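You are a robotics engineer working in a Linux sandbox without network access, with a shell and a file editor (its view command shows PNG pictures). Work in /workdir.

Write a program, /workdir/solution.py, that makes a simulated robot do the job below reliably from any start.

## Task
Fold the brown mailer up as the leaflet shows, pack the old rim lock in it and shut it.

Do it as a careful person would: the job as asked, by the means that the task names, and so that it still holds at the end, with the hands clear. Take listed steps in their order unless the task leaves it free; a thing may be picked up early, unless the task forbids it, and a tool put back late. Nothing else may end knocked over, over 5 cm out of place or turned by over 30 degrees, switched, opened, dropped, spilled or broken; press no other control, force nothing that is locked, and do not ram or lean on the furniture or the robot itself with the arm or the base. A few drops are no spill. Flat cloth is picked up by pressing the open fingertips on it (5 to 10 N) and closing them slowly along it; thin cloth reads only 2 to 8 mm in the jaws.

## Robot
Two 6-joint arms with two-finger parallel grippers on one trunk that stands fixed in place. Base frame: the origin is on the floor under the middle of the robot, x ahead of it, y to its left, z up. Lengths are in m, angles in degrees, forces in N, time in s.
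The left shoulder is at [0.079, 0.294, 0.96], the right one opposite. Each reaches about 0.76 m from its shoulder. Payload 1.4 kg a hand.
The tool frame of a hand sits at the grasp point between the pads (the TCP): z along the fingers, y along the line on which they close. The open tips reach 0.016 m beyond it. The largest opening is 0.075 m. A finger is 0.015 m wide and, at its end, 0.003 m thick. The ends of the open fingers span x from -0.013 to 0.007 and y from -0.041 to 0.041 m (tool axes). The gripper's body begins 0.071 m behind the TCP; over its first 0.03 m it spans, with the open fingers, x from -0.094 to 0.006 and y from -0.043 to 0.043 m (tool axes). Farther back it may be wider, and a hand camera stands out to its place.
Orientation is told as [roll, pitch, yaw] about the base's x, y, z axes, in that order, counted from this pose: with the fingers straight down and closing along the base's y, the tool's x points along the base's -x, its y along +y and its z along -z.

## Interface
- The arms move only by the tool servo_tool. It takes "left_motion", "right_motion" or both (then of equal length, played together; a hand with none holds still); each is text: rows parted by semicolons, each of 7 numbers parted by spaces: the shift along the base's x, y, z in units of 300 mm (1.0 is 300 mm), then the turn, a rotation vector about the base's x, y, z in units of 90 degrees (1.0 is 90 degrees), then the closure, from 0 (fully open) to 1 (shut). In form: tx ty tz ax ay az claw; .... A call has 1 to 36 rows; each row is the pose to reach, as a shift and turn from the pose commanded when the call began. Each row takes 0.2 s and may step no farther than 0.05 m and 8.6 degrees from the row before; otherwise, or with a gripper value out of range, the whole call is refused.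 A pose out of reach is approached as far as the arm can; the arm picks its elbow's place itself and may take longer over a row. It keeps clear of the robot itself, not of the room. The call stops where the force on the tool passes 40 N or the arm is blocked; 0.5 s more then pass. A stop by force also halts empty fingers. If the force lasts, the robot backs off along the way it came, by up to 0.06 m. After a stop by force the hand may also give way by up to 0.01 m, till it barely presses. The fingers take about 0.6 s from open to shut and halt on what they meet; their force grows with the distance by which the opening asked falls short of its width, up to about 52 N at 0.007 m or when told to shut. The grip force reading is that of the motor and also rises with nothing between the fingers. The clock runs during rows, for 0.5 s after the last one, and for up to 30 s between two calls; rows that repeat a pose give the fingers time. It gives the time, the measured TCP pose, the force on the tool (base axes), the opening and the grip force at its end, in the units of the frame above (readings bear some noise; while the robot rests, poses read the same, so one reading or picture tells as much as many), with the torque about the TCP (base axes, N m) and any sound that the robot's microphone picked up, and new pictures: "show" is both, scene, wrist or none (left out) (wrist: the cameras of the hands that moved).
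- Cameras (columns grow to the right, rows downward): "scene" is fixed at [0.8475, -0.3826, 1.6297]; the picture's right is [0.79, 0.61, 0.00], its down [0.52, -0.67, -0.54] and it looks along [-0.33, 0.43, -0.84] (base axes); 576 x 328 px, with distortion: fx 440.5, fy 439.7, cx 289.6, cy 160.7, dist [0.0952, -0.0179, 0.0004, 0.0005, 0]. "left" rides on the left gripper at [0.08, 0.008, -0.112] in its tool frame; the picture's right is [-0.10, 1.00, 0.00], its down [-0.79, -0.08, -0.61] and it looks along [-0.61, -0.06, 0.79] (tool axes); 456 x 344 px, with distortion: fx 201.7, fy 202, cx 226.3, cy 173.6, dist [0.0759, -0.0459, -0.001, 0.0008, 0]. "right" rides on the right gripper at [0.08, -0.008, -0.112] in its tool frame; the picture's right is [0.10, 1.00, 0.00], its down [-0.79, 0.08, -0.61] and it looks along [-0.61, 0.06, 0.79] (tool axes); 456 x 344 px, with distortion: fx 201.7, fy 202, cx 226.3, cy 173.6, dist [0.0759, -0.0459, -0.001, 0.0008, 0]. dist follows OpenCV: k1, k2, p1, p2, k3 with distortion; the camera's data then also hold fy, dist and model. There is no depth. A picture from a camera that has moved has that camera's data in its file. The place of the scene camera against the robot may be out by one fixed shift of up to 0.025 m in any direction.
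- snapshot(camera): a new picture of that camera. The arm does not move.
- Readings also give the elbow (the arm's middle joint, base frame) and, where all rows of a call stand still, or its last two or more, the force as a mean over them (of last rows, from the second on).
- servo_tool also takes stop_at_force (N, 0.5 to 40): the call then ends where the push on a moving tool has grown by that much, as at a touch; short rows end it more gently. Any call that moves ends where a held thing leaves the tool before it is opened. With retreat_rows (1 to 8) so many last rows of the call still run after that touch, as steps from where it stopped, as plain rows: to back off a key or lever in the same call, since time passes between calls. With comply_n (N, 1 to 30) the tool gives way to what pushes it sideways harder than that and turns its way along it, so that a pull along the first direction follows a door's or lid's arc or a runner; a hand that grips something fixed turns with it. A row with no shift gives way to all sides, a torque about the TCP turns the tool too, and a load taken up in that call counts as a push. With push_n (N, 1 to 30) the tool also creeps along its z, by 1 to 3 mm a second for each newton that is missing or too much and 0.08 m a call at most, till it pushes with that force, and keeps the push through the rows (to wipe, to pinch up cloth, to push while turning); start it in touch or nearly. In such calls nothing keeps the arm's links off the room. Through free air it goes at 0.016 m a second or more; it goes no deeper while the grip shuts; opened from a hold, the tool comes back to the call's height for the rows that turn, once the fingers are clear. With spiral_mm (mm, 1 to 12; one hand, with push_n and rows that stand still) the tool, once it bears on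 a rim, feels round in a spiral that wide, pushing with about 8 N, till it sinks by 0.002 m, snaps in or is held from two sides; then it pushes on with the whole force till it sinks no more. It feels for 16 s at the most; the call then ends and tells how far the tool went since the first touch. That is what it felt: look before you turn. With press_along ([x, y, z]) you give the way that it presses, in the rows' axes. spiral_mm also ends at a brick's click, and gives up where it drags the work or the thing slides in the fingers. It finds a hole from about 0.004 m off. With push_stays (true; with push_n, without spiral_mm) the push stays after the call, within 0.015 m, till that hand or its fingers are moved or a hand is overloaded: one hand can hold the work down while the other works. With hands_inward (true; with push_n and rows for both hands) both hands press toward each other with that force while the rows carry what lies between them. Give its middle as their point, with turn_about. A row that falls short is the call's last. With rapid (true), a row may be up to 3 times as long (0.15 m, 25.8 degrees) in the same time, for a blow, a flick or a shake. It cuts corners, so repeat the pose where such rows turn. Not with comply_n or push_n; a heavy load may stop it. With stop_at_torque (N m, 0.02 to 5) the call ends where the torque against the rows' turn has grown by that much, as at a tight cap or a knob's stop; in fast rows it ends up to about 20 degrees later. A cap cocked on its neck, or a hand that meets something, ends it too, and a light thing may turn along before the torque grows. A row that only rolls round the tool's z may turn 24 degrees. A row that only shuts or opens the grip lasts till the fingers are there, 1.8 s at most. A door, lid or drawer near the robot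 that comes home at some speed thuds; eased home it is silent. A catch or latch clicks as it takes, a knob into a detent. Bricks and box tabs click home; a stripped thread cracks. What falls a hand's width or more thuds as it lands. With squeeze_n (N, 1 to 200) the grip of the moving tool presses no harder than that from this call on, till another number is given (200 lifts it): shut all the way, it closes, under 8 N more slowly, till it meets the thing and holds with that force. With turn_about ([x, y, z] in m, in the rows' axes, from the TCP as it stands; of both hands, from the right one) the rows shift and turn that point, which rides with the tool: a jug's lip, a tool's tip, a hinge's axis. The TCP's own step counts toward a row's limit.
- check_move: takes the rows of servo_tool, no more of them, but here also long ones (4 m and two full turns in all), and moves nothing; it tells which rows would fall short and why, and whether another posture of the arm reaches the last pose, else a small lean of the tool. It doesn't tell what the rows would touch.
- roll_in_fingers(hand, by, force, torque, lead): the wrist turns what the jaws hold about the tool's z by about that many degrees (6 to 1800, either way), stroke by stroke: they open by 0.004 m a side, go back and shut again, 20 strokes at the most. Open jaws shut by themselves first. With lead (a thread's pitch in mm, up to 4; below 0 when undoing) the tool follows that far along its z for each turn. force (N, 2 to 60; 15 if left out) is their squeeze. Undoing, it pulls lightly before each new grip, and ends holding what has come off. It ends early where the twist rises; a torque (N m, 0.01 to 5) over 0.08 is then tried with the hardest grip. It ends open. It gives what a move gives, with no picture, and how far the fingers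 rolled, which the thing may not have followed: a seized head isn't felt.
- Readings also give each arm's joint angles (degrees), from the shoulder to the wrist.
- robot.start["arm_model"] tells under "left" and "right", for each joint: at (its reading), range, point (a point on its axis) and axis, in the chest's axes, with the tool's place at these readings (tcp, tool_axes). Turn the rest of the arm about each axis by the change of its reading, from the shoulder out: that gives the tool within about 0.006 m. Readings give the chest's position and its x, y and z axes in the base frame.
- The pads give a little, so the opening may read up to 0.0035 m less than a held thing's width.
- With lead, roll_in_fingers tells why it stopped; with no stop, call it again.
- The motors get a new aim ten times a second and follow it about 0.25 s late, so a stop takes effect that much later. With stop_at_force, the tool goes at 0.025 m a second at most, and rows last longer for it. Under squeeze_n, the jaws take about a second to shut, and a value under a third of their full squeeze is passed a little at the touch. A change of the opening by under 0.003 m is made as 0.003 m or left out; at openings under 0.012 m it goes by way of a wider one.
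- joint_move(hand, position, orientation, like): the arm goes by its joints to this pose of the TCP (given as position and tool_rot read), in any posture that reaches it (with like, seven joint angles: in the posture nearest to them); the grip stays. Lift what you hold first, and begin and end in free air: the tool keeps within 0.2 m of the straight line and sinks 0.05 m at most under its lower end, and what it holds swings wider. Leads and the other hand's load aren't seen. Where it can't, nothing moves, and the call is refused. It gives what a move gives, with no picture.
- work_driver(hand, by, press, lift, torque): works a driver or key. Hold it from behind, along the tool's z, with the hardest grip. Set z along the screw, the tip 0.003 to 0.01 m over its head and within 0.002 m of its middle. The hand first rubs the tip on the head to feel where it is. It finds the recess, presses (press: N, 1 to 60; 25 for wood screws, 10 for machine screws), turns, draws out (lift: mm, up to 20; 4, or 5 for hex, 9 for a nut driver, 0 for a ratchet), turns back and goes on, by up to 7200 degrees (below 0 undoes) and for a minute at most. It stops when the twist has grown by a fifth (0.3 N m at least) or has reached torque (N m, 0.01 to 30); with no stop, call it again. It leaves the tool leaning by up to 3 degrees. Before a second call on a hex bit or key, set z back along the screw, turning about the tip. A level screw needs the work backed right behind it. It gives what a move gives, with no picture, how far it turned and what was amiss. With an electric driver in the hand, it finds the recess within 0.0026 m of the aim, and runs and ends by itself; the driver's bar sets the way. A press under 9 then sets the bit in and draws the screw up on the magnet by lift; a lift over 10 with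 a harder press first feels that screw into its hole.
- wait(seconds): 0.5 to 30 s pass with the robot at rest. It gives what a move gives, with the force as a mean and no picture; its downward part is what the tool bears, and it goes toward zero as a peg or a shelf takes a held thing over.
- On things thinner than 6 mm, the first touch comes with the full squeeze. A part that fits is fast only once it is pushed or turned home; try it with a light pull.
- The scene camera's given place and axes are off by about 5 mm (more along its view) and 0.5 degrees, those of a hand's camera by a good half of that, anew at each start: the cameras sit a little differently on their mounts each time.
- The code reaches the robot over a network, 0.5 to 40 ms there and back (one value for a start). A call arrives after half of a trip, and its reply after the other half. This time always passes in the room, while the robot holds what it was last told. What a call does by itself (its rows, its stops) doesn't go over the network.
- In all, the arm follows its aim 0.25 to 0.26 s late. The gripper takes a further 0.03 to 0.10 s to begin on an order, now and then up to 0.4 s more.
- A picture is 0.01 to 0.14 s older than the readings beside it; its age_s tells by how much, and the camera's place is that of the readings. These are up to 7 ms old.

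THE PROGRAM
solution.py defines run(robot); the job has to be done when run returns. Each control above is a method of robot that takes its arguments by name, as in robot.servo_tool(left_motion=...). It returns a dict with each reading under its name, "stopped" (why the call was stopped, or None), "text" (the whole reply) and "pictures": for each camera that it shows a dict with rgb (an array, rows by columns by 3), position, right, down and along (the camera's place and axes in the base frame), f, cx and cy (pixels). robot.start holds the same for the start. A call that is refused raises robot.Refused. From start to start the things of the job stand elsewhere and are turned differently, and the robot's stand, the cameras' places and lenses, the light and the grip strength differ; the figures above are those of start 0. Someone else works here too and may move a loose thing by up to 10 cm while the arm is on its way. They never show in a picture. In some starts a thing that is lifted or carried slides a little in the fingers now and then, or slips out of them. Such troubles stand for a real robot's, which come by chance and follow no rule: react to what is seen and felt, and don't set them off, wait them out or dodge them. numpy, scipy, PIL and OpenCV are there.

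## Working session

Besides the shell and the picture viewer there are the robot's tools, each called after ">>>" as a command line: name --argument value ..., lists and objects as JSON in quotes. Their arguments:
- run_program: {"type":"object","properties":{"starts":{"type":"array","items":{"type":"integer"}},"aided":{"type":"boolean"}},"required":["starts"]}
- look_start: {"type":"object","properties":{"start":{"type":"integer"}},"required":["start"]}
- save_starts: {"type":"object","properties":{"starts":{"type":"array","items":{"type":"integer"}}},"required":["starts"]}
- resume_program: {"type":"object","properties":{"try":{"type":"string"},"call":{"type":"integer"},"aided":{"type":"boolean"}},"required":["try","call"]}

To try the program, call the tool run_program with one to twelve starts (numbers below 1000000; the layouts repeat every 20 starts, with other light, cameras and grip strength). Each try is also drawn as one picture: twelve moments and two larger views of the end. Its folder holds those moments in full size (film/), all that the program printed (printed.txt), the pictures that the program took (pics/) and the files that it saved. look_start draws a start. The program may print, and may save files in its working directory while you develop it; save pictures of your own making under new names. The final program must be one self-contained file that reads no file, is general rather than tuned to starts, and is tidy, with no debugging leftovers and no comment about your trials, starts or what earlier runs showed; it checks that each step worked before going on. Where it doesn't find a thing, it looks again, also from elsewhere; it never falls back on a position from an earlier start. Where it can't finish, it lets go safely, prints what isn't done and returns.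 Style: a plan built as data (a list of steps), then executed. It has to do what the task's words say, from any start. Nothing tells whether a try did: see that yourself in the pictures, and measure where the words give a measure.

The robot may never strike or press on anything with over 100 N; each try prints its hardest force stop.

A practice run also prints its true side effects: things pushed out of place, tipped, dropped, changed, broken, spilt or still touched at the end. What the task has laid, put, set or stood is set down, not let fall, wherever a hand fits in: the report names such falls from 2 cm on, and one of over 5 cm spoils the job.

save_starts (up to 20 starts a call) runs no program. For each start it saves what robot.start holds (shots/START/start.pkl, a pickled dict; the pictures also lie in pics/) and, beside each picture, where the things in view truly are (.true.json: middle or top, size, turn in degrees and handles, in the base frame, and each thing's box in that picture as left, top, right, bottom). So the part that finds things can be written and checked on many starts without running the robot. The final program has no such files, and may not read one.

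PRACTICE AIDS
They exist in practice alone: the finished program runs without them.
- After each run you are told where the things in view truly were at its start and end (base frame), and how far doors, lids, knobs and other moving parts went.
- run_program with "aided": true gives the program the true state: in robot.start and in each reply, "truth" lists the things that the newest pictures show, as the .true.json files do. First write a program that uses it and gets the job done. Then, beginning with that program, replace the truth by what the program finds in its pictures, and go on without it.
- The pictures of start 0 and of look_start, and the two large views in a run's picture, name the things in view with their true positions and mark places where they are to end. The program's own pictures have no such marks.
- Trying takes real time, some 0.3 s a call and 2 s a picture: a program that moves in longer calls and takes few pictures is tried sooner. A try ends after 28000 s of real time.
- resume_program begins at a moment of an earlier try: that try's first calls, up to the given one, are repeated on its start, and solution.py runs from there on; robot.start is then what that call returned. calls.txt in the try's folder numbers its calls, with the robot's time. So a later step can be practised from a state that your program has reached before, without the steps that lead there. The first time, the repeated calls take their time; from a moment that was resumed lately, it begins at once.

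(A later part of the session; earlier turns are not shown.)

```bash
cd /workdir && ls && cat b.sh && wc -l src/*.py && cat b_.py
```

```text
__pycache__
a_.py
avg.npy
b.sh
b_.py
backs.py
c_.py
cal.py
cal2.py
cal3.pkl
cal3.py
cal4.py
cal5.py
cal6.py
cal7.py
dev
e1.py
ears.py
ed.py
edgeset.py
fb.py
feas.py
film.py
first.py
fitb.py
geo.py
k.py
k2.py
k3.py
kall.sh
kin.py
kin3.py
layouts.pkl
lib.py
locks.py
lockset.py
mk.sh
mock.py
mont.py
o.sh
off.py
old
oo.sh
pics
poses.pkl
probe.py
rolls.py
runs
sab.txt
shots
show.py
solution.py
src
st.py
start0
t1.py
t10.py
t11.py
t12.py
t2.py
t3.py
t4.py
t5.py
t6.py
t7.py
t8.py
t9.py
tr.sh
trayset.py
u1.py
u2.py
u3.py
u4.py
u5.py
u6.py
u7.py
util.py
v
w.py
#!/bin/bash
# b.sh final | b.sh UPTO [state]
cd /workdir; cat src/core.py src/rig.py src/card.py src/eye.py src/plan.py src/moves.py src/job.py > solution.py
if [ "$1" != final ]; then cat src/dbg.py >> solution.py; echo "UPTO=${1:-11}; LIMIT=${LIMIT:-1500}; FINE=${FINE:-0}; COUNT=${COUNT:-99}; STAGE=${STAGE:-0}; STATES=[$([ -n "$2" ] && echo "'$(ls -d /workdir/runs/$2*)/m$3.pkl'")]" >> solution.py; fi
python -m py_compile solution.py
   115 src/card.py
   321 src/core.py
   114 src/dbg.py
   297 src/eye.py
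   690 src/job.py
   291 src/moves.py
   292 src/plan.py
   150 src/rig.py
  2270 total
import ast,re,collections
s=open('solution.py').read(); t=ast.parse(s)
words=collections.Counter(re.findall(r'[A-Za-z_]\w*',s))
for n in ast.walk(t):
    if isinstance(n,(ast.FunctionDef,ast.ClassDef)) and words[n.name]<2: print('unused def',n.name)
    if isinstance(n,ast.Name) and isinstance(n.ctx,ast.Store) and words[n.id]<2: print('unused',n.id,n.lineno)
    if isinstance(n,ast.Attribute) and isinstance(n.ctx,ast.Store) and words[n.attr]<2: print('unused attr',n.attr)
    if isinstance(n,ast.FunctionDef):
        loads={x.id for x in ast.walk(n) if isinstance(x,ast.Name) and isinstance(x.ctx,ast.Load)}
        for x in ast.walk(n):
            if isinstance(x,ast.Name) and isinstance(x.ctx,ast.Store) and x.id not in loads and x.id!='_': print('local',n.name,x.id)
        for a in n.args.args:
            if a.arg not in loads and a.arg not in('self','_'): print('arg',n.name,a.arg)
for m in ('collections','contextlib','functools','itertools','math','re'): print(m,len(re.findall(m+r'\.',s)),end=' ')
print()
for i,l in enumerate(s.split('\n')):
    if len(l)>125: print(i+1,len(l),l)
```

```bash
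cd /workdir && cat src/job.py
```

```text
# ---------------------------------------------------------------- the job

FRICTION, HALF_SHUT, SHUT, TRIES = 0.4, 25, 72, 9
POLE = Block((0, 0, 0), 0.07, 0.07, 1.0)
HOME = {arm: Way((270, 380 * side, 260), DOWN, gap=OPEN) for arm, side in SIDE.items()}
FINELY, CLOSE, NEARBY, ANYWHERE = 0.0025, (0.015, 0.015, 12), (0.12, 0.12, 85), ((0.5, 0.05, 0), (0.33, 0.55, 85))


def moved(before, now, degrees):
    return math.dist(before[:2], now[:2]) > 0.03 or abs(wrap(before[2] - now[2])) > degrees


class Step:
    """A line of the plan. Steps of one stage may come in any order; those of an earlier stage are not gone back to.

    One hand does one of the `work` options while the other does one of the `hold` options. `leaves` gives the
    angles at which creases should then rest. The step is done once the first of them is seen to reach `least`,
    which sinks by `slack`, then faster, each further time that the hand has felt the card give way."""

    def __init__(self, stage, name, play=None, shape=None, work=(), hold=(), least=0, leaves=None, slack=0):
        self.stage, self.name, self.play, self.shape, self.work, self.hold = stage, name, play, shape, work, hold
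        self.least, self.leaves, self.slack = least, leaves or {}, slack

    def is_done(self, job):
        least = self.least - self.slack * max(job.played[self] - 1, 0) ** 2
        return self.stage < job.stage or job.mailer[next(iter(self.leaves))] >= least and self not in job.doubted

    def rank(self, job, poses):
        return job.planner().rank(self.work, self.hold, poses)


class Raise(Step):
    """A step that swings much of the card up, for which it must be out from under the robot."""
    swept = footprint((131, -80), (120, 175), height=90)

    def rank(self, job, poses):
        return capped(super().rank(job, poses), 1000 * off_beam(placed(self.swept, poses)).min(-1) + 10)


class Survey(Step):
    """The step that finds everything."""

    def is_done(self, job):
        return job.surveyed


class Clear(Step):
    """The step that makes room to work."""

    def is_done(self, job):
        return not job.crowded


class Fetch(Step):
    """The step that drags the lock to where a hand can take it."""

    def is_done(self, job):
        return job.packed or job.lock_reach(job.lock.pose[None])[0] >= ENOUGH

    def rank(self, job, poses):
        return job.planner(lock=False).rank_drag(self.work, job.lock.pose, job.lock_goal(), poses, job.mailer.own_cloud())


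class Pack(Step):
    """The step that takes the lock with one of the `hold` options and sets it down with one of the `work` options.

    For that the tray must stand well in from the table's edge."""

    def is_done(self, job):
        return job.packed

    def rank(self, job, poses):
        planner = job.planner(lock=False)
        best = planner.rank_transfer(self.hold, job.lock.pose, self.work, poses, job.mailer.own_cloud())
        return capped(best, planner.inside(poses) - 58)


class Kink(Step):
    """The step that folds the tuck flap, at a place where the lid can then be shut with one of the `hold` options."""

    def is_done(self, job):
        return job.mailer['lid'] >= SHUT or job.mailer['tuck'] >= self.least - 20 * (job.mailer['lid'] >= HALF_SHUT)

    def rank(self, job, poses):
        best = job.planner().rank(self.work, (), poses)
        best[:, :2] = np.minimum(best[:, :2], job.planner().rank(self.hold, (), poses)[:, :2])
        return best


class Shut(Step):
    """The step that brings the open lid forward."""

    def is_done(self, job):
        return job.mailer['lid'] >= HALF_SHUT


class Tuck(Step):
    """The step that shuts a lid that has sprung half open. As that is in the way of any towing, less room has to do."""

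    def is_done(self, job):
        return not HALF_SHUT <= job.mailer['lid'] < SHUT

    def rank(self, job, poses):
        return super().rank(job, poses) + (0, 14, 0, 0, 0)


class Press(Step):
    """The step that makes sure by touch that the lid is down."""

    def is_done(self, job):
        return job.home


class Job:
    def __init__(self, robot):
        self.robot, self.arms = robot, Arms(robot)
        self.eyes = Eyes(self.arms)
        self.mailer, self.lock, self.leaflet = Thing(blank()), Thing(LOCK, side=90, top=90), Thing(LEAFLET, face=63)
        self.surveyed, self.crowded, self.packed, self.home = False, None, False, False
        self.edge, self.frame, self.sprung, self.busy = np.array([1.0, 0, 0]), {}, {}, set()
        self.stage, self.doubted, self.played, self.dislike = 0, set(), collections.Counter(), collections.Counter()

    def planner(self, lock=True):
        blocks = [POLE, Block(self.leaflet.pose, *LEAFLET_SIZE), Block(self.lock.pose, *LOCK_SIZE)]
        return Planner(self.arms.errors, self.edge, blocks if lock and not self.packed else blocks[:2], self.dislike)

    # looking

    def survey(self):
        """Finds everything, then looks at the flat blank from several sides to learn how the arms are out of true."""
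        views = self.eyes.views()
        self.find_mailer(views)
        self.map_table(views)
        earlier = {arm: [self.arms.aim[arm].joints(arm)] for arm in SIDE}
        for _ in range(4):
            for arm in SIDE:
                self.perch(arm, unlike=earlier[arm])
                earlier[arm].append(self.arms.aim[arm].joints(arm))
            views += self.look(rough=True)
        for view in views:
            view.stand = view.corrected(self.eyes.errors[CAMERAS.index(view.camera)])
        self.map_table(views[3:])
        if not self.lock_shows(views[3:]):
            self.find_lock()
        self.surveyed = True

    def find_mailer(self, views):
        """Tries the pose that each picture suggests, and keeps the one at which most of the outline shows."""
        def outline(pose):
            self.mailer.pose = pose
            return self.eyes.fit(views, self.mailer, self.doubt(30), rough=True)
        poses = [search(some, 'brown', self.mailer, (0.42, 0.1, 0), (0.26, 0.42, 175), 0.025)[0]
                 for some in [views, *zip(views)]]
        if outline(max(poses, key=outline)) < 130:
            raise Trouble('the mailer is not in sight')

    def map_table(self, views):
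        self.edge = table_edge(views, self.mailer)
        along = np.degrees(np.arctan2(self.edge[1], self.edge[0])) - 90
        self.leaflet.pose = search(views, 'white', self.leaflet, (*self.mailer.pose[:2] + 0.35 * self.edge[:2], along),
                                   (0.35, 0.35, 45), 0.025, lambda poses: self.planner().inside(poses) > 300,
                                   self.mailer.shown())[0]
        self.spot_lock(views, *ANYWHERE)

    def screens(self):
        """The faces that may hide the lock."""
        return self.leaflet.shown() + self.mailer.shown()[1:]

    def spot_lock(self, views, centre, spans):
        """Looks for the lock's dark iron, then for its sharp edges. In doubt it lies as it lay."""
        def on_table(poses):
            return (np.abs(self.planner().inside(poses) - 310) < 285) & (poses[..., 0] > 0.2)
        lock, before, screens = self.lock, self.lock.pose, self.screens()
        rough, score = search(views, 'iron', lock, centre, spans, 0.012, on_table, screens)
        lock.pose, sharpness = search(views, 'bright', lock, (*rough[:2], centre[2]), (0.045, 0.045, 85), FINELY,
                                      screens=screens)
        if math.dist(before[:2], rough[:2]) < 0.06:
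            pose, usual = search(views, 'bright', lock, before, CLOSE, FINELY, screens=screens)
            lock.pose = pose if usual > sharpness - 0.05 else lock.pose
        if score + 2 * sharpness > 0.6 and on_table(lock.pose) and self.lock_shows(views):
            return True
        lock.pose = before
        return False

    def lock_shows(self, views):
        return max(cover(views, 'iron', self.lock, self.screens()), default=0) > 0.4

    def find_lock(self):
        """Looks for the lock where it was, then all over the table and from other places."""
        for spot in (None, self.lock.pose[:2], self.mailer.pose[:2], (0.55, -0.15), (0.55, 0.15), (0.45, 0.4)):
            cameras = CAMERAS
            if spot is not None:
                cameras = 'scene', 'left' if spot[1] > 0 else 'right'
                self.perch(cameras[1], np.array([*spot, TABLE]))
            views = [self.eyes.view(camera) for camera in cameras]
            if self.spot_lock(views, self.lock.pose, NEARBY) or self.spot_lock(views, *ANYWHERE):
                return
        raise Trouble('the lock is not in sight')

    def doubt(self, shift=10):
        """How far each part of the mailer's state may be off. Creases that are set flat or square count as sure."""
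        return np.r_[shift, shift, shift / 2.5, np.where(np.abs((self.mailer.state[3:] + 45) % 90 - 45) < 0.01, 0.001, 5)]

    def middle(self):
        return self.mailer.cloud().mean(0)

    def look(self, watch=(), rough=False, spans=(0.12, 0.12, 45)):
        """Brings the mailer's pose, and the angles of the creases to watch, up to date."""
        views, mailer = self.eyes.views(), self.mailer
        maps = [(view, view.evidence(self.edge, self.leaflet, self.middle())) for view in views]
        usual, tries = mailer.state.copy(), []
        for pose in (mailer.pose, search(views, 'brown', mailer, mailer.pose, spans, 0.02)[0]):
            mailer.state = usual.copy()
            mailer.pose = pose
            self.eyes.fit(views, mailer, self.doubt(), rough=rough)
            for name in [*watch] * 2:
                scan(maps, mailer, [name], range(0, 30, 3) if name == 'base' else range(-60, 125, 6))
                if name == 'base' and mailer['back'] < 45:
                    scan(maps, mailer, ['base', 'back'], range(9, 30, 3))
            tries.append((agreement(maps, mailer) - 1500 * len(tries), mailer.state, [view.play for view in views]))
        _, mailer.state, plays = max(tries, key=lambda entry: entry[0])
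        for view, play in zip(views, plays):
            view.play = play
        self.eyes.fit(views, mailer, self.doubt(), rough=rough)
        if np.median(cover(views, 'brown', mailer) or [1]) < 0.65:
            mailer.state = usual
            raise Trouble('the mailer is not where it was')
        self.eyes.learn()
        return views

    # moving

    def route(self, arm, end, laden=False):
        """Waypoints through free air to this one, round whatever is in the way, and the least room along them."""
        other, card = self.arms.aim[OTHER[arm]], self.mailer.cloud()
        if laden:
            card = (card + lattice((-35, 35), (-35, 35), (0, 0), count=2)[::2, None]).reshape(-1, 3)
        planner = self.planner(lock=not laden)
        path, least = planner.route(arm, self.arms.aim[arm].joints(arm), end.joints(arm), (other.tcp, other.axes), card)
        return [end.holding(*forward(arm, q)[:2]) for q in path[2:-1:2]] + [end], least

    def travel(self, arm, end, laden=False, first=True):
        """Takes a hand to a waypoint. If the way is tight, the other hand goes home first, unless it holds on."""
        ways, least = self.route(arm, end, laden)
        if least < 5 and first and OTHER[arm] not in self.busy:
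            with contextlib.suppress(Trouble):
                self.travel(OTHER[arm], HOME[OTHER[arm]], first=False)
            ways, least = self.route(arm, end, laden)
        if least < -8:
            raise Trouble(f'no free way for the {arm} hand')
        self.arms.go({arm: ways}, step=45, swing=8, laden=laden)
        self.arms.settle(arm)

    def perch(self, arm, target=None, avoid=(), unlike=()):
        """Takes a hand out of the way, to where its camera sees the mailer or another target."""
        others, target = stack([self.arms.aim[OTHER[arm]], *avoid]), self.middle() if target is None else target
        scene = np.array(self.robot.start['pictures']['scene']['position'])
        q, score = self.planner().perches(arm, target, others, self.mailer.cloud(), scene)
        if len(unlike):
            score += np.linalg.norm((q[:, None] - unlike) * (1, 1, 1, 1, 1.5, 0.7), axis=-1).min(1) / 2
        else:
            score -= np.abs(q - self.arms.aim[arm].joints(arm)).max(1) / 6
        self.travel(arm, HOME[arm].holding(*forward(arm, q[score.argmax()])[:2]) if len(q) else HOME[arm])

    def make_way(self, arm, ways):
        """Sends the other hand elsewhere if this one would come near it."""
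        other = self.arms.aim[OTHER[arm]]
        if not self.busy and arms_apart(*(stack(ways), (other.tcp, other.axes))[::SIDE[arm]]).min() < 55:
            self.perch(OTHER[arm], avoid=ways[::max(len(ways) // 5, 1)] + ways[-1:])

    def approach(self, arm, way):
        """Goes to a waypoint near the mailer, and takes the mailer's pose from there as this hand's frame."""
        before = self.mailer.pose
        self.travel(arm, way.on(before))
        self.look()
        self.frame[arm] = self.mailer.pose
        if moved(before, self.mailer.pose, 12):
            raise Trouble('the mailer has moved')

    def do(self, paths, **options):
        """Runs through waypoints given in each hand's frame. Tells the miss at the last one that insists."""
        return self.arms.track({arm: [way.on(self.frame[arm]) for way in ([ways] if isinstance(ways, Way) else ways)]
                                for arm, ways in paths.items()}, **options)

    def take(self, arm, option, then=()):
        """Presses on the mailer or pinches a wall of it."""
        above, near, at, firm = option.ways
        self.make_way(arm, [way.on(self.mailer.pose) for way in option.ways] + list(then))
        self.approach(arm, above)
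        lean = self.mailer['lid'] - AJAR
        self.do({arm: [swung(above, lean), swung(near, lean)] if 'lid' in option.keeps else near}, step=20)
        if near.gap > at.gap:
            self.do({arm: at.but(gap=near.gap)}, step=10)
            if not 0.8 < self.arms.grip(arm, 0, 40) < 7:
                raise Trouble('the fingers missed the card')
        self.do({arm: [at, firm]}, step=8)
        self.busy.add(arm)
        self.sprung = {name: self.mailer[name] for name in option.keeps}
        self.mailer.bend(option.keeps)

    def release(self, options):
        """Lets go of what these options hold, and takes the hands away."""
        self.arms.go({arm: self.arms.where(arm) for arm in options})
        for arm, option in options.items():
            if option.ways[1].gap:
                self.arms.grip(arm, option.ways[1].gap)
        self.do({arm: option.ways[1::-1] for arm, option in options.items()})
        self.mailer.bend(self.sprung)
        self.sprung, self.busy = {}, set()
        for arm in options:
            self.perch(arm)

    def drag(self, ways, route, load=0.0):
        """Takes each hand's waypoint along a route of poses, pushing on against the table's friction."""
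        paths = {}
        for arm, way in ways.items():
            path, drag = [way.on(pose) for pose in (self.frame[arm], *route)], FRICTION * (load - way.push[2])
< truncated lines 320-401 >
...ed is None and not self.packed:
            self.crowded = True
            raise Trouble('the lock may be in the way')
        if not (ranks[:, 1] > -5).any():
            raise Trouble('no place to work within reach')
        for before, later in zip(steps, steps[1:7]):
            going = reached if later.stage > before.stage else going
            within = going.copy()
            if going.any():
                within[going] = later.rank(self, poses[some[going]])[:, 1] > ENOUGH + 5
            score, reached = score + 12 * within, reached & within
        index, goal = some[score.argmax()], poses[some[score.argmax()]]
        if ranks[score.argmax(), 1] < ENOUGH + 6:
            near = goal + lattice(*[(-500 * size, 500 * size) for size in STEPS], count=5)
            goal = near[np.argmax(2 * step.rank(self, near)[:, 0] - 3 * planner.toll(near, step.shape))]
        return first_leg(index, goal)

    # the steps

    def stroke(self, arm, ways, hold):
        """Runs through the waypoints. A hand that pins the mailer leans against their push."""
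        firm, share = hold.ways[-1], np.array([0.6, 0.6, 0]) * ('front' not in hold.keeps)
        return self.do({arm: ways, OTHER[arm]: [firm.but(push=firm.push - share * way.push) for way in ways]}, step=15)

    def fold(self, step, arm, work, hold):
        self.take(OTHER[arm], hold)
        self.approach(arm, work.ways[0])
        self.do({arm: work.ways[1]}, step=20)
        deeper = 6 * (step in self.doubted)
        miss = self.stroke(arm, [way.by(*deeper * unit(way.push)) if way.stay else way for way in work.ways[2:]], hold)
        if miss > 22 + deeper:
            raise Trouble('the card did not give way')
        self.played[step] += 1
        self.doubted.discard(step)
        self.finish(step, arm, hold)
        astray = max(abs(self.mailer[name] - angle) for name, angle in step.leaves.items())
        if self.played[step] == 1 and any(way.stay for way in work.ways) and (miss > 7 or astray > 20):
            self.doubted.add(step)

    def finish(self, step, arm, hold=None, watch=True):
        """Takes the hands away, and sees how the creases have come to rest."""
        self.mailer.bend({name: angle for name, angle in step.leaves.items() if name not in self.sprung})
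        self.perch(arm)
        if hold:
            self.release({OTHER[arm]: hold})
        self.mailer.bend(step.leaves)
        self.look(step.leaves if watch else ())

    def roll(self, step, arm, work, hold):
        """Tips the mailer to get under a side flap, rolls the wall over, and presses it home."""
        other, firm, side = OTHER[arm], hold.ways[-1], np.sign(work.ways[0].at[0])
        self.take(other, hold)
        self.approach(arm, work.ways[0])
        _, top, inner, *_ = (self.mailer[name] for name in step.leaves)
        ways = second_roll(work.ways, side) if top + inner > 45 else work.ways
        self.do({other: tipped(firm, side)})
        self.do({arm: ways[1:3]}, step=20)
        self.do({other: [tipped(firm, side, 2), firm]}, step=8)
        self.stroke(arm, ways[3:-1], hold)
        clicks, astride = self.arms.clicks, work.ways[-1].by(0, 0, 4)
        self.do({arm: astride})
        for squeeze in (6, 9, 12):
            if self.arms.grip(arm, 0) < 5.5:
                raise Trouble('the side wall is not between the fingers')
            wall, low = self.arms.where(arm).at[:2], astride.by(0, 0, -18).but(push=(0, 0, -3 - 1.2 * squeeze))
            self.do({arm: astride.but(push=0.8 * low.push)}, dwell=3, squeeze_n=squeeze)
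            self.do({arm: low}, step=3, dwell=3)
            self.do({arm: [low.slack().but(gap=14), astride.but(gap=18, insist=2)]}, dwell=2, squeeze_n=200)
            if self.arms.clicks > clicks:
                break
        top = astride.on(self.frame[arm]).but(at=(*wall - 3 * unit(wall - 1000 * self.frame[arm][:2]), 51))
        self.arms.track({arm: [top.but(gap=25, insist=2).by(0, 0, 18)]}, dwell=3)
        if self.arms.clicks > clicks:
            self.arms.go({arm: top.by(0, 0, 15)}, dwell=3)
            self.arms.go({arm: [top, top.but(push=(0, 0, -10))]}, step=5, dwell=3)
            self.arms.go({arm: top})
        self.arms.go({arm: top.by(0, 0, 40)})
        self.finish(step, arm, hold, watch=self.arms.clicks == clicks)

    def lift_lock(self, arm, grasp, then):
        self.reach_lock(arm, grasp.ways, then)
        self.do({arm: grasp.ways}, step=20)
        if abs(self.arms.grip(arm, 0) - 1000 * LOCK_SIZE[1]) > 6:
            raise Trouble('the fingers missed the lock')
        self.do({arm: loaded(grasp.ways[0])}, step=20, laden=True)

    def lower_lock(self, arm, put, pose):
        self.frame[arm] = pose
        self.do({arm: loaded(put.ways[0]).but(insist=3)}, laden=True)
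        self.do({arm: [*map(loaded, put.ways[1:]), put.ways[-1].but(gap=0)]}, step=10, laden=True)
        if self.arms.where(arm).at[2] > 22 or self.arms.width(arm) < 45:
            raise Trouble('the lock did not come down where it should')
        self.arms.grip(arm, put.ways[-1].gap)
        self.do({arm: put.ways[0]}, step=20)
        self.lock.pose = pose

    def set_aside(self):
        """Puts the lock down far from where it lies and from the mailer."""
        self.find_lock()
        poses = self.lock.pose + lattice((-240, 240), (-240, 240), (-60000, 60000), count=13)
        poses = poses[bare(self.eyes.views(), poses)]
        arm, grasp, pose = self.planner(lock=False).aside(LOCK_GRASPS, self.lock.pose, poses, self.mailer.cloud())
        if arm:
            self.lift_lock(arm, grasp, [way.on(pose) for way in grasp.ways])
            self.travel(arm, loaded(grasp.ways[0]).on(pose), laden=True)
            self.lower_lock(arm, grasp, pose)
            self.find_lock()
            self.perch(arm)
        self.crowded = False

    def pack(self, step, arm, put, grasp):
        """Lifts the lock by its sides and sets it down on the floor of the tray."""
        self.lift_lock(arm, grasp, [way.on(self.mailer.pose) for way in put.ways])
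        self.travel(arm, loaded(put.ways[0]).on(self.mailer.pose), laden=True)
        self.look()
        self.lower_lock(arm, put, self.mailer.pose)
        self.check_lock()
        self.perch(arm)
        views = self.look()
        if self.packed:
            self.lock.pose = search(views, 'bright', self.lock, self.mailer.pose, (0.035, 0.008, 8), FINELY,
                                    screens=self.screens())[0]
            if abs(self.lock_place()[0]) > 9:
                self.shift_lock(arm, put, -self.lock_place()[0])

    def shift_lock(self, arm, put, shift):
        """Moves the lock along the tray, out from under where a wing comes down."""
        here, there = ([way.by(sign * shift / 2, 0, 0) for way in put.ways] for sign in (-1, 1))
        self.approach(arm, here[0])
        self.do({arm: here}, step=15)
        if abs(self.arms.grip(arm, 0) - 1000 * LOCK_SIZE[1]) > 6:
            raise Trouble('the fingers missed the lock')
        self.do({arm: [loaded(way).by(0, 0, 10) for way in (here[-1], there[-1])]}, step=8)
        self.do({arm: there[-1].but(gap=0)}, step=8)
        self.arms.grip(arm, there[-1].gap)
        self.do({arm: there[0]}, step=20)
        self.perch(arm)
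        self.look()

    def lock_place(self):
        """Where the lock lies along and across the tray."""
        return (spin(2, -self.mailer.pose[2]) @ (self.lock.state[:3] - self.mailer.state[:3]))[:2]

    def in_tray(self):
        return (np.abs(self.lock_place()) < (45, 30)).all()

    def check_lock(self):
        """Sees whether the lock lies in the tray where it was set down, or else where it is."""
        if not (self.in_tray() and self.lock_shows(self.eyes.views())):
            self.find_lock()
        self.packed = self.in_tray()

    def reach_lock(self, arm, ways, then=()):
        """Goes to the first waypoint over the lock, and takes the lock's pose from there as this hand's frame."""
        before = self.lock.pose
        self.make_way(arm, [way.on(before) for way in ways] + list(then))
        self.travel(arm, lifted(ways[0], 30).on(before))
        views = self.eyes.views()
        if not self.spot_lock(views, before, NEARBY) or moved(before, self.lock.pose, 25):
            raise Trouble('the lock has moved')
        own = [views[CAMERAS.index(arm)]]
        self.frame[arm] = self.lock.pose = search(own, 'bright', self.lock, self.lock.pose, CLOSE, FINELY)[0]

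    def fetch(self, step, arm, work, _):
        """Drags the lock a little nearer with a fingertip."""
        leg = LEG * unit(self.lock_goal() - self.lock.pose)
        self.reach_lock(arm, work.ways)
        self.do({arm: work.ways}, step=10, lead=0.07)
        self.drag({arm: work.ways[-1]}, [self.lock.pose + leg], LOCK_WEIGHT)
        self.lock.pose = self.lock.pose + leg
        self.release({arm: work})

    def kink(self, step, arm, work, _):
        """Folds the tuck flap, taking it where it stands if an earlier try has left it bent."""
        lid, tuck = (self.mailer['lid'], self.mailer['tuck']) if self.mailer['lid'] + self.mailer['tuck'] > 15 else (0, 0)
        start = [way.about(on_lid(0, 0, 0, 0), (min(tuck, 70 - lid), 0, 0)).about(HINGE, (lid, 0, 0))
                 for way in work.ways[:2]]
        self.make_way(arm, [way.on(self.mailer.pose) for way in start + work.ways])
        self.approach(arm, start[0])
        self.do({arm: start[1]}, step=15)
        if not 0.8 < self.arms.grip(arm, 0) < 7:
            raise Trouble('the fingers missed the tuck flap')
        self.do({arm: work.ways[3:-2]}, step=10)
        self.arms.grip(arm, work.ways[-2].gap)
        self.do({arm: work.ways[-1]}, step=15)
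        self.finish(step, arm)

    def shut(self, step, arm, work, hold):
        """Leads the lid home, and checks on the way that it follows."""
        if hold:
            self.take(OTHER[arm], hold)
        self.make_way(arm, [way.on(self.mailer.pose) for way in work.ways])
        self.approach(arm, work.ways[0])
        for way in work.ways[1:-5]:
            if self.do({arm: way}, step=12) > 10:
                raise Trouble('the lid did not follow')
        for way in work.ways[-5:]:
            self.do({arm: way}, step=12, dwell=2)
        self.finish(step, arm, hold)

    def press(self, step, arm, work, _):
        """Presses on the lid, and feels whether it lies level with the walls."""
        self.take(arm, work)
        self.home = self.arms.where(arm).at[2] < work.ways[-1].at[2] + 8
        self.release({arm: work})

    # the plan

    def pending(self, plan):
        return [step for step in plan if not step.is_done(self)]

    def work_off(self, plan):
        """Does the first step that is not done, again and again, till none is left or one keeps failing."""
        tries = collections.Counter()
        while steps := self.pending(plan):
            tries[steps[0], len(steps)] += 1
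            if tries[steps[0], len(steps)] > TRIES:
                return
            try:
                self.attempt(plan, steps, tries[steps[0], len(steps)] > 1)
            except Trouble as trouble:
                print(f'{steps[0].name}: {trouble}')
                self.let_go()

    def attempt(self, plan, steps, again):
        """Does one step, after a new look if it is a second try or the lock's turn."""
        if not steps[0].work:
            return steps[0].play(self)
        if again:
            self.look([name for step in steps if step.stage == steps[0].stage for name in step.leaves], spans=(0.2, 0.2, 80))
        if not steps[0].leaves:
            self.check_lock()
        if steps := self.pending(plan):
            self.stage = max(self.stage, steps[0].stage)
            step, arm, work, hold = self.station(steps)
            self.dislike[work] += 4 * bool(step.leaves)
            step.play(self, step, arm, work, hold)


SLIDES, TOWS, HIGH_TOWS = slides(), tows(15, FRONT - 5), tows(31, FRONT)
NUDGES = [pin(Way((0, 0, 20), hand(toward + camera, lean, toward)), 10, lean / 20) for toward in range(0, 360, 30)
          for camera, lean in ((180, 20), (90, 20), (270, 20), (180, 40), (90, 40), (270, 40), (90, 55), (270, 55))]
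SWAYS = list(itertools.product((15, 5, 25, 35, 45), FLIPS))
LOCK_GRASPS = [lock_grasp(flip, sway) for sway, flip in SWAYS]

PLAN = [
    Survey(0, 'find the mailer, the lock and the leaflet', Job.survey),
    Clear(0, 'set the lock aside if it is in the way', Job.set_aside),
    Raise(1, 'break the back crease', Job.fold, WHOLE,
          work=break_back_crease((40, -40)), hold=press((30, -30), 64, 8, 270, (20, 0, 40)),
          least=7, slack=4, leaves={'back': 15, 'base': 0}),
    Step(2, 'raise the front wall', Job.fold, WHOLE,
         work=raise_front_wall((40, -40)), hold=press((30, -30), 16, 18, 270, (20, 0, 40)),
         least=45, slack=12, leaves={'front': 64, 'base': 8}),
    Raise(3, 'raise the back wall', Job.fold, WHOLE,
          work=back_wall((30, -30)), hold=press((30, -30, 65, -65), -18, 14, 90, (35, 44)),
          least=65, slack=5,
          leaves={'back': 89, 'base': 0, 'lid': -21, 'left back ear': -42, 'right back ear': -42}),
    *(Step(4, f'fold the {half} {end} ear in', Job.fold, WALLED,
           work=ear(side), hold=front_grips(side),
           least=60, slack=10, leaves={f'{half} {end} ear': 90})
      for end, ear in (('back', back_ear), ('front', front_ear)) for half, side in HALVES.items()),
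    *(Step(5, f'roll the {half} side wall over', Job.roll, WALLED,
           work=side_wall(side), hold=tipping_grips(side),
           least=72, leaves=dict.fromkeys((f'{half} outer', f'{half} top', f'{half} inner', 'front', 'back'), 90))
      for half, side in HALVES.items()),
    Fetch(6, 'bring the lock within reach', Job.fetch, TRAY, work=NUDGES),
    Pack(7, 'pack the lock', Job.pack, TRAY,
         work=[lock_grasp(flip, sway, (0, 3, 3), 64) for sway, flip in SWAYS], hold=LOCK_GRASPS),
    *(Step(8, f'fold the {half} wing in', Job.fold, TRAY,
           work=wing(side), hold=lid_pinch((-25 * side, -45 * side)),
           least=72, slack=20, leaves={f'{half} wing': 91, 'lid': -9})
      for half, side in HALVES.items()),
    Kink(9, 'fold the tuck flap', Job.kink, TRAY,
         work=kink_tuck(), hold=shut_lid(),
         least=54, leaves={'tuck': 65, 'lid': AJAR}),
    Shut(10, 'shut the lid', Job.shut, TRAY,
         work=shut_lid(), leaves={'lid': 91, 'tuck': 88}),
    Tuck(11, 'tuck the flap in if it has stayed out', Job.shut, TRAY,
         work=shut_lid(44, 124, (0, 42, -42)), hold=steadying(), leaves={'lid': 91, 'tuck': 88}),
    Press(12, 'press the lid home', Job.press, TRAY,
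          work=fingertip(0, -28, 51), leaves={'lid': 91}),
]


def run(robot):
    job = Job(robot)
    job.work_off(PLAN)
    undone = [step.name for step in job.pending(PLAN)]
    print('Not done: ' + ', '.join(undone) if undone else 'The lock is packed and the mailer is shut.')
```

```bash
cd /workdir && sed -n 315,405p src/job.py
```

```text
    def drag(self, ways, route, load=0.0):
        """Takes each hand's waypoint along a route of poses, pushing on against the table's friction."""
        paths = {}
        for arm, way in ways.items():
            path, drag = [way.on(pose) for pose in (self.frame[arm], *route)], FRICTION * (load - way.push[2])
            pushes = [way.push + drag * unit(b.at - a.at) for a, b in zip(path, path[1:])]
            paths[arm] = [each.but(push=push) for each, push in zip(path, pushes + pushes[-1:])]
            self.frame[arm] = route[-1]
        self.arms.go(paths, step=15 if drag else 25, lead=0.07)
        for arm in paths if drag else ():
            self.arms.track({arm: [paths[arm][-1].but(insist=3)]}, within=4, lead=0.08)

    def carry(self, options, route, end):
        """Slides the mailer along a route; empty and held by a wall, it is lifted a little."""
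        ways = {arm: option.ways[-1] for arm, option in options.items()}
        for arm, option in options.items():
            self.take(arm, option, [ways[arm].on(pose) for pose in route] + [option.ways[0].on(route[-1])])
        self.drag({arm: way.by(0, 0, 0 if way.push.any() or self.packed else 4) for arm, way in ways.items()},
                  route, LOCK_WEIGHT * self.packed)
        self.mailer.pose = end
        self.release(options)
        self.look(['base'] if 8 < self.mailer['back'] < 45 else [])

    def let_go(self):
        """Sets down what is carried, opens the hands and draws them clear, last the one that holds the mailer."""
        order = sorted(SIDE, key=lambda arm: arm in self.busy)
        self.mailer.bend(self.sprung)
        self.sprung, self.busy = {}, set()
        for arm in SIDE:
            self.arms.relax(arm)
        with contextlib.suppress(Trouble):
            self.arms.go({arm: self.arms.aim[arm] for arm in SIDE})
        for arm in order:
            self.arms.relax(arm)
            way, width = self.arms.aim[arm], self.arms.width(arm)
            with contextlib.suppress(Trouble):
                if width - way.gap > 40:
                    way = way.but(at=(*way.at[:2], 6))
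                    self.arms.go({arm: way}, step=10, stop_at_force=12)
            with contextlib.suppress(Trouble):
                if way.at[2] < 200:
                    self.arms.go({arm: self.arms.where(arm)})
                    self.arms.grip(arm, min(width + 25 * (width > 0.8), OPEN))
                    back = self.arms.aim[arm].by(*way.axes[:, 2] * -30)
                    self.arms.go({arm: [back, back.by(0, 0, 60)]}, step=15)
        for arm in SIDE:
            with contextlib.suppress(Trouble):
                self.perch(arm, unlike=[self.arms.aim[arm].joints(arm)][self.surveyed:])

    # choosing where to work

    def lock_reach(self, poses):
        return np.max([self.planner(lock=False).margins(arm, LOCK_GRASPS, poses) for arm in SIDE], (0, 1))

    def lock_goal(self):
        """The nearest place where a hand can take the lock, if possible by a way that is clear of the mailer."""
        pose, (c, s) = self.lock.pose, cs(np.arange(0, 360, 15))
        shifts = np.concatenate([far * np.column_stack([c, s, 0 * c]) for far in np.arange(0.04, 0.3, 0.03)])
        spots = np.insert(np.linspace(pose, pose + shifts, 5)[1:, :, :2], 2, TABLE, -1)
        clear = np.clip(1000 * cKDTree(self.mailer.cloud()).query(spots)[0].min(0) - 75, -5, 0)
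        score = np.minimum(self.lock_reach(pose + shifts), 35) + np.minimum(self.planner().inside(spots).min(0) - 70, 0)
        return pose + shifts[np.argmax(score + clear - 100 * np.linalg.norm(shifts, axis=1))]

    def station(self, steps):
        """Slides the mailer till a step of the first stage is within reach. Gives it, its arm and its options."""
        first = [step for step in steps if step.stage == steps[0].stage]
        for carries in range(10):
            ranks = [(step.rank(self, self.mailer.pose[None])[0], step) for step in first]
            rank, step = max(ranks, key=lambda pair: pair[0][0])
            if rank[1] >= min(ENOUGH, 14 - 2 * carries):
                side, i, j = rank[2:].astype(int)
                return step, list(SIDE)[side], step.work[i], step.hold[j] if step.hold else None
            self.carry(*self.trip(steps))
        raise Trouble('no place to work within reach')

    def trip(self, steps):
        """The first leg of a trip to where the first of the steps, and many of the next, are within reach."""
        if not self.packed:
            self.spot_lock(self.eyes.views(), self.lock.pose, NEARBY)
        planner, step, flat = self.planner(), steps[0], steps[0].stage <= 2
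        grasps = SLIDES if flat else HIGH_TOWS if self.packed else TOWS
        poses, cost, first_leg = planner.trips(self.mailer.pose, step.shape, grasps, 90 if flat else 180)
        some = np.flatnonzero(np.isfinite(cost))
        ranks = step.rank(self, poses[some])
        score = 2 * ranks[:, 0] - cost[some] - 3 * planner.toll(poses[some], step.shape)
        going = reached = ranks[:, 1] > ENOUGH
        if not reached.any() and self.crowded is None and not self.packed:
            self.crowded = True
            raise Trouble('the lock may be in the way')
        if not (ranks[:, 1] > -5).any():
            raise Trouble('no place to work within reach')
```

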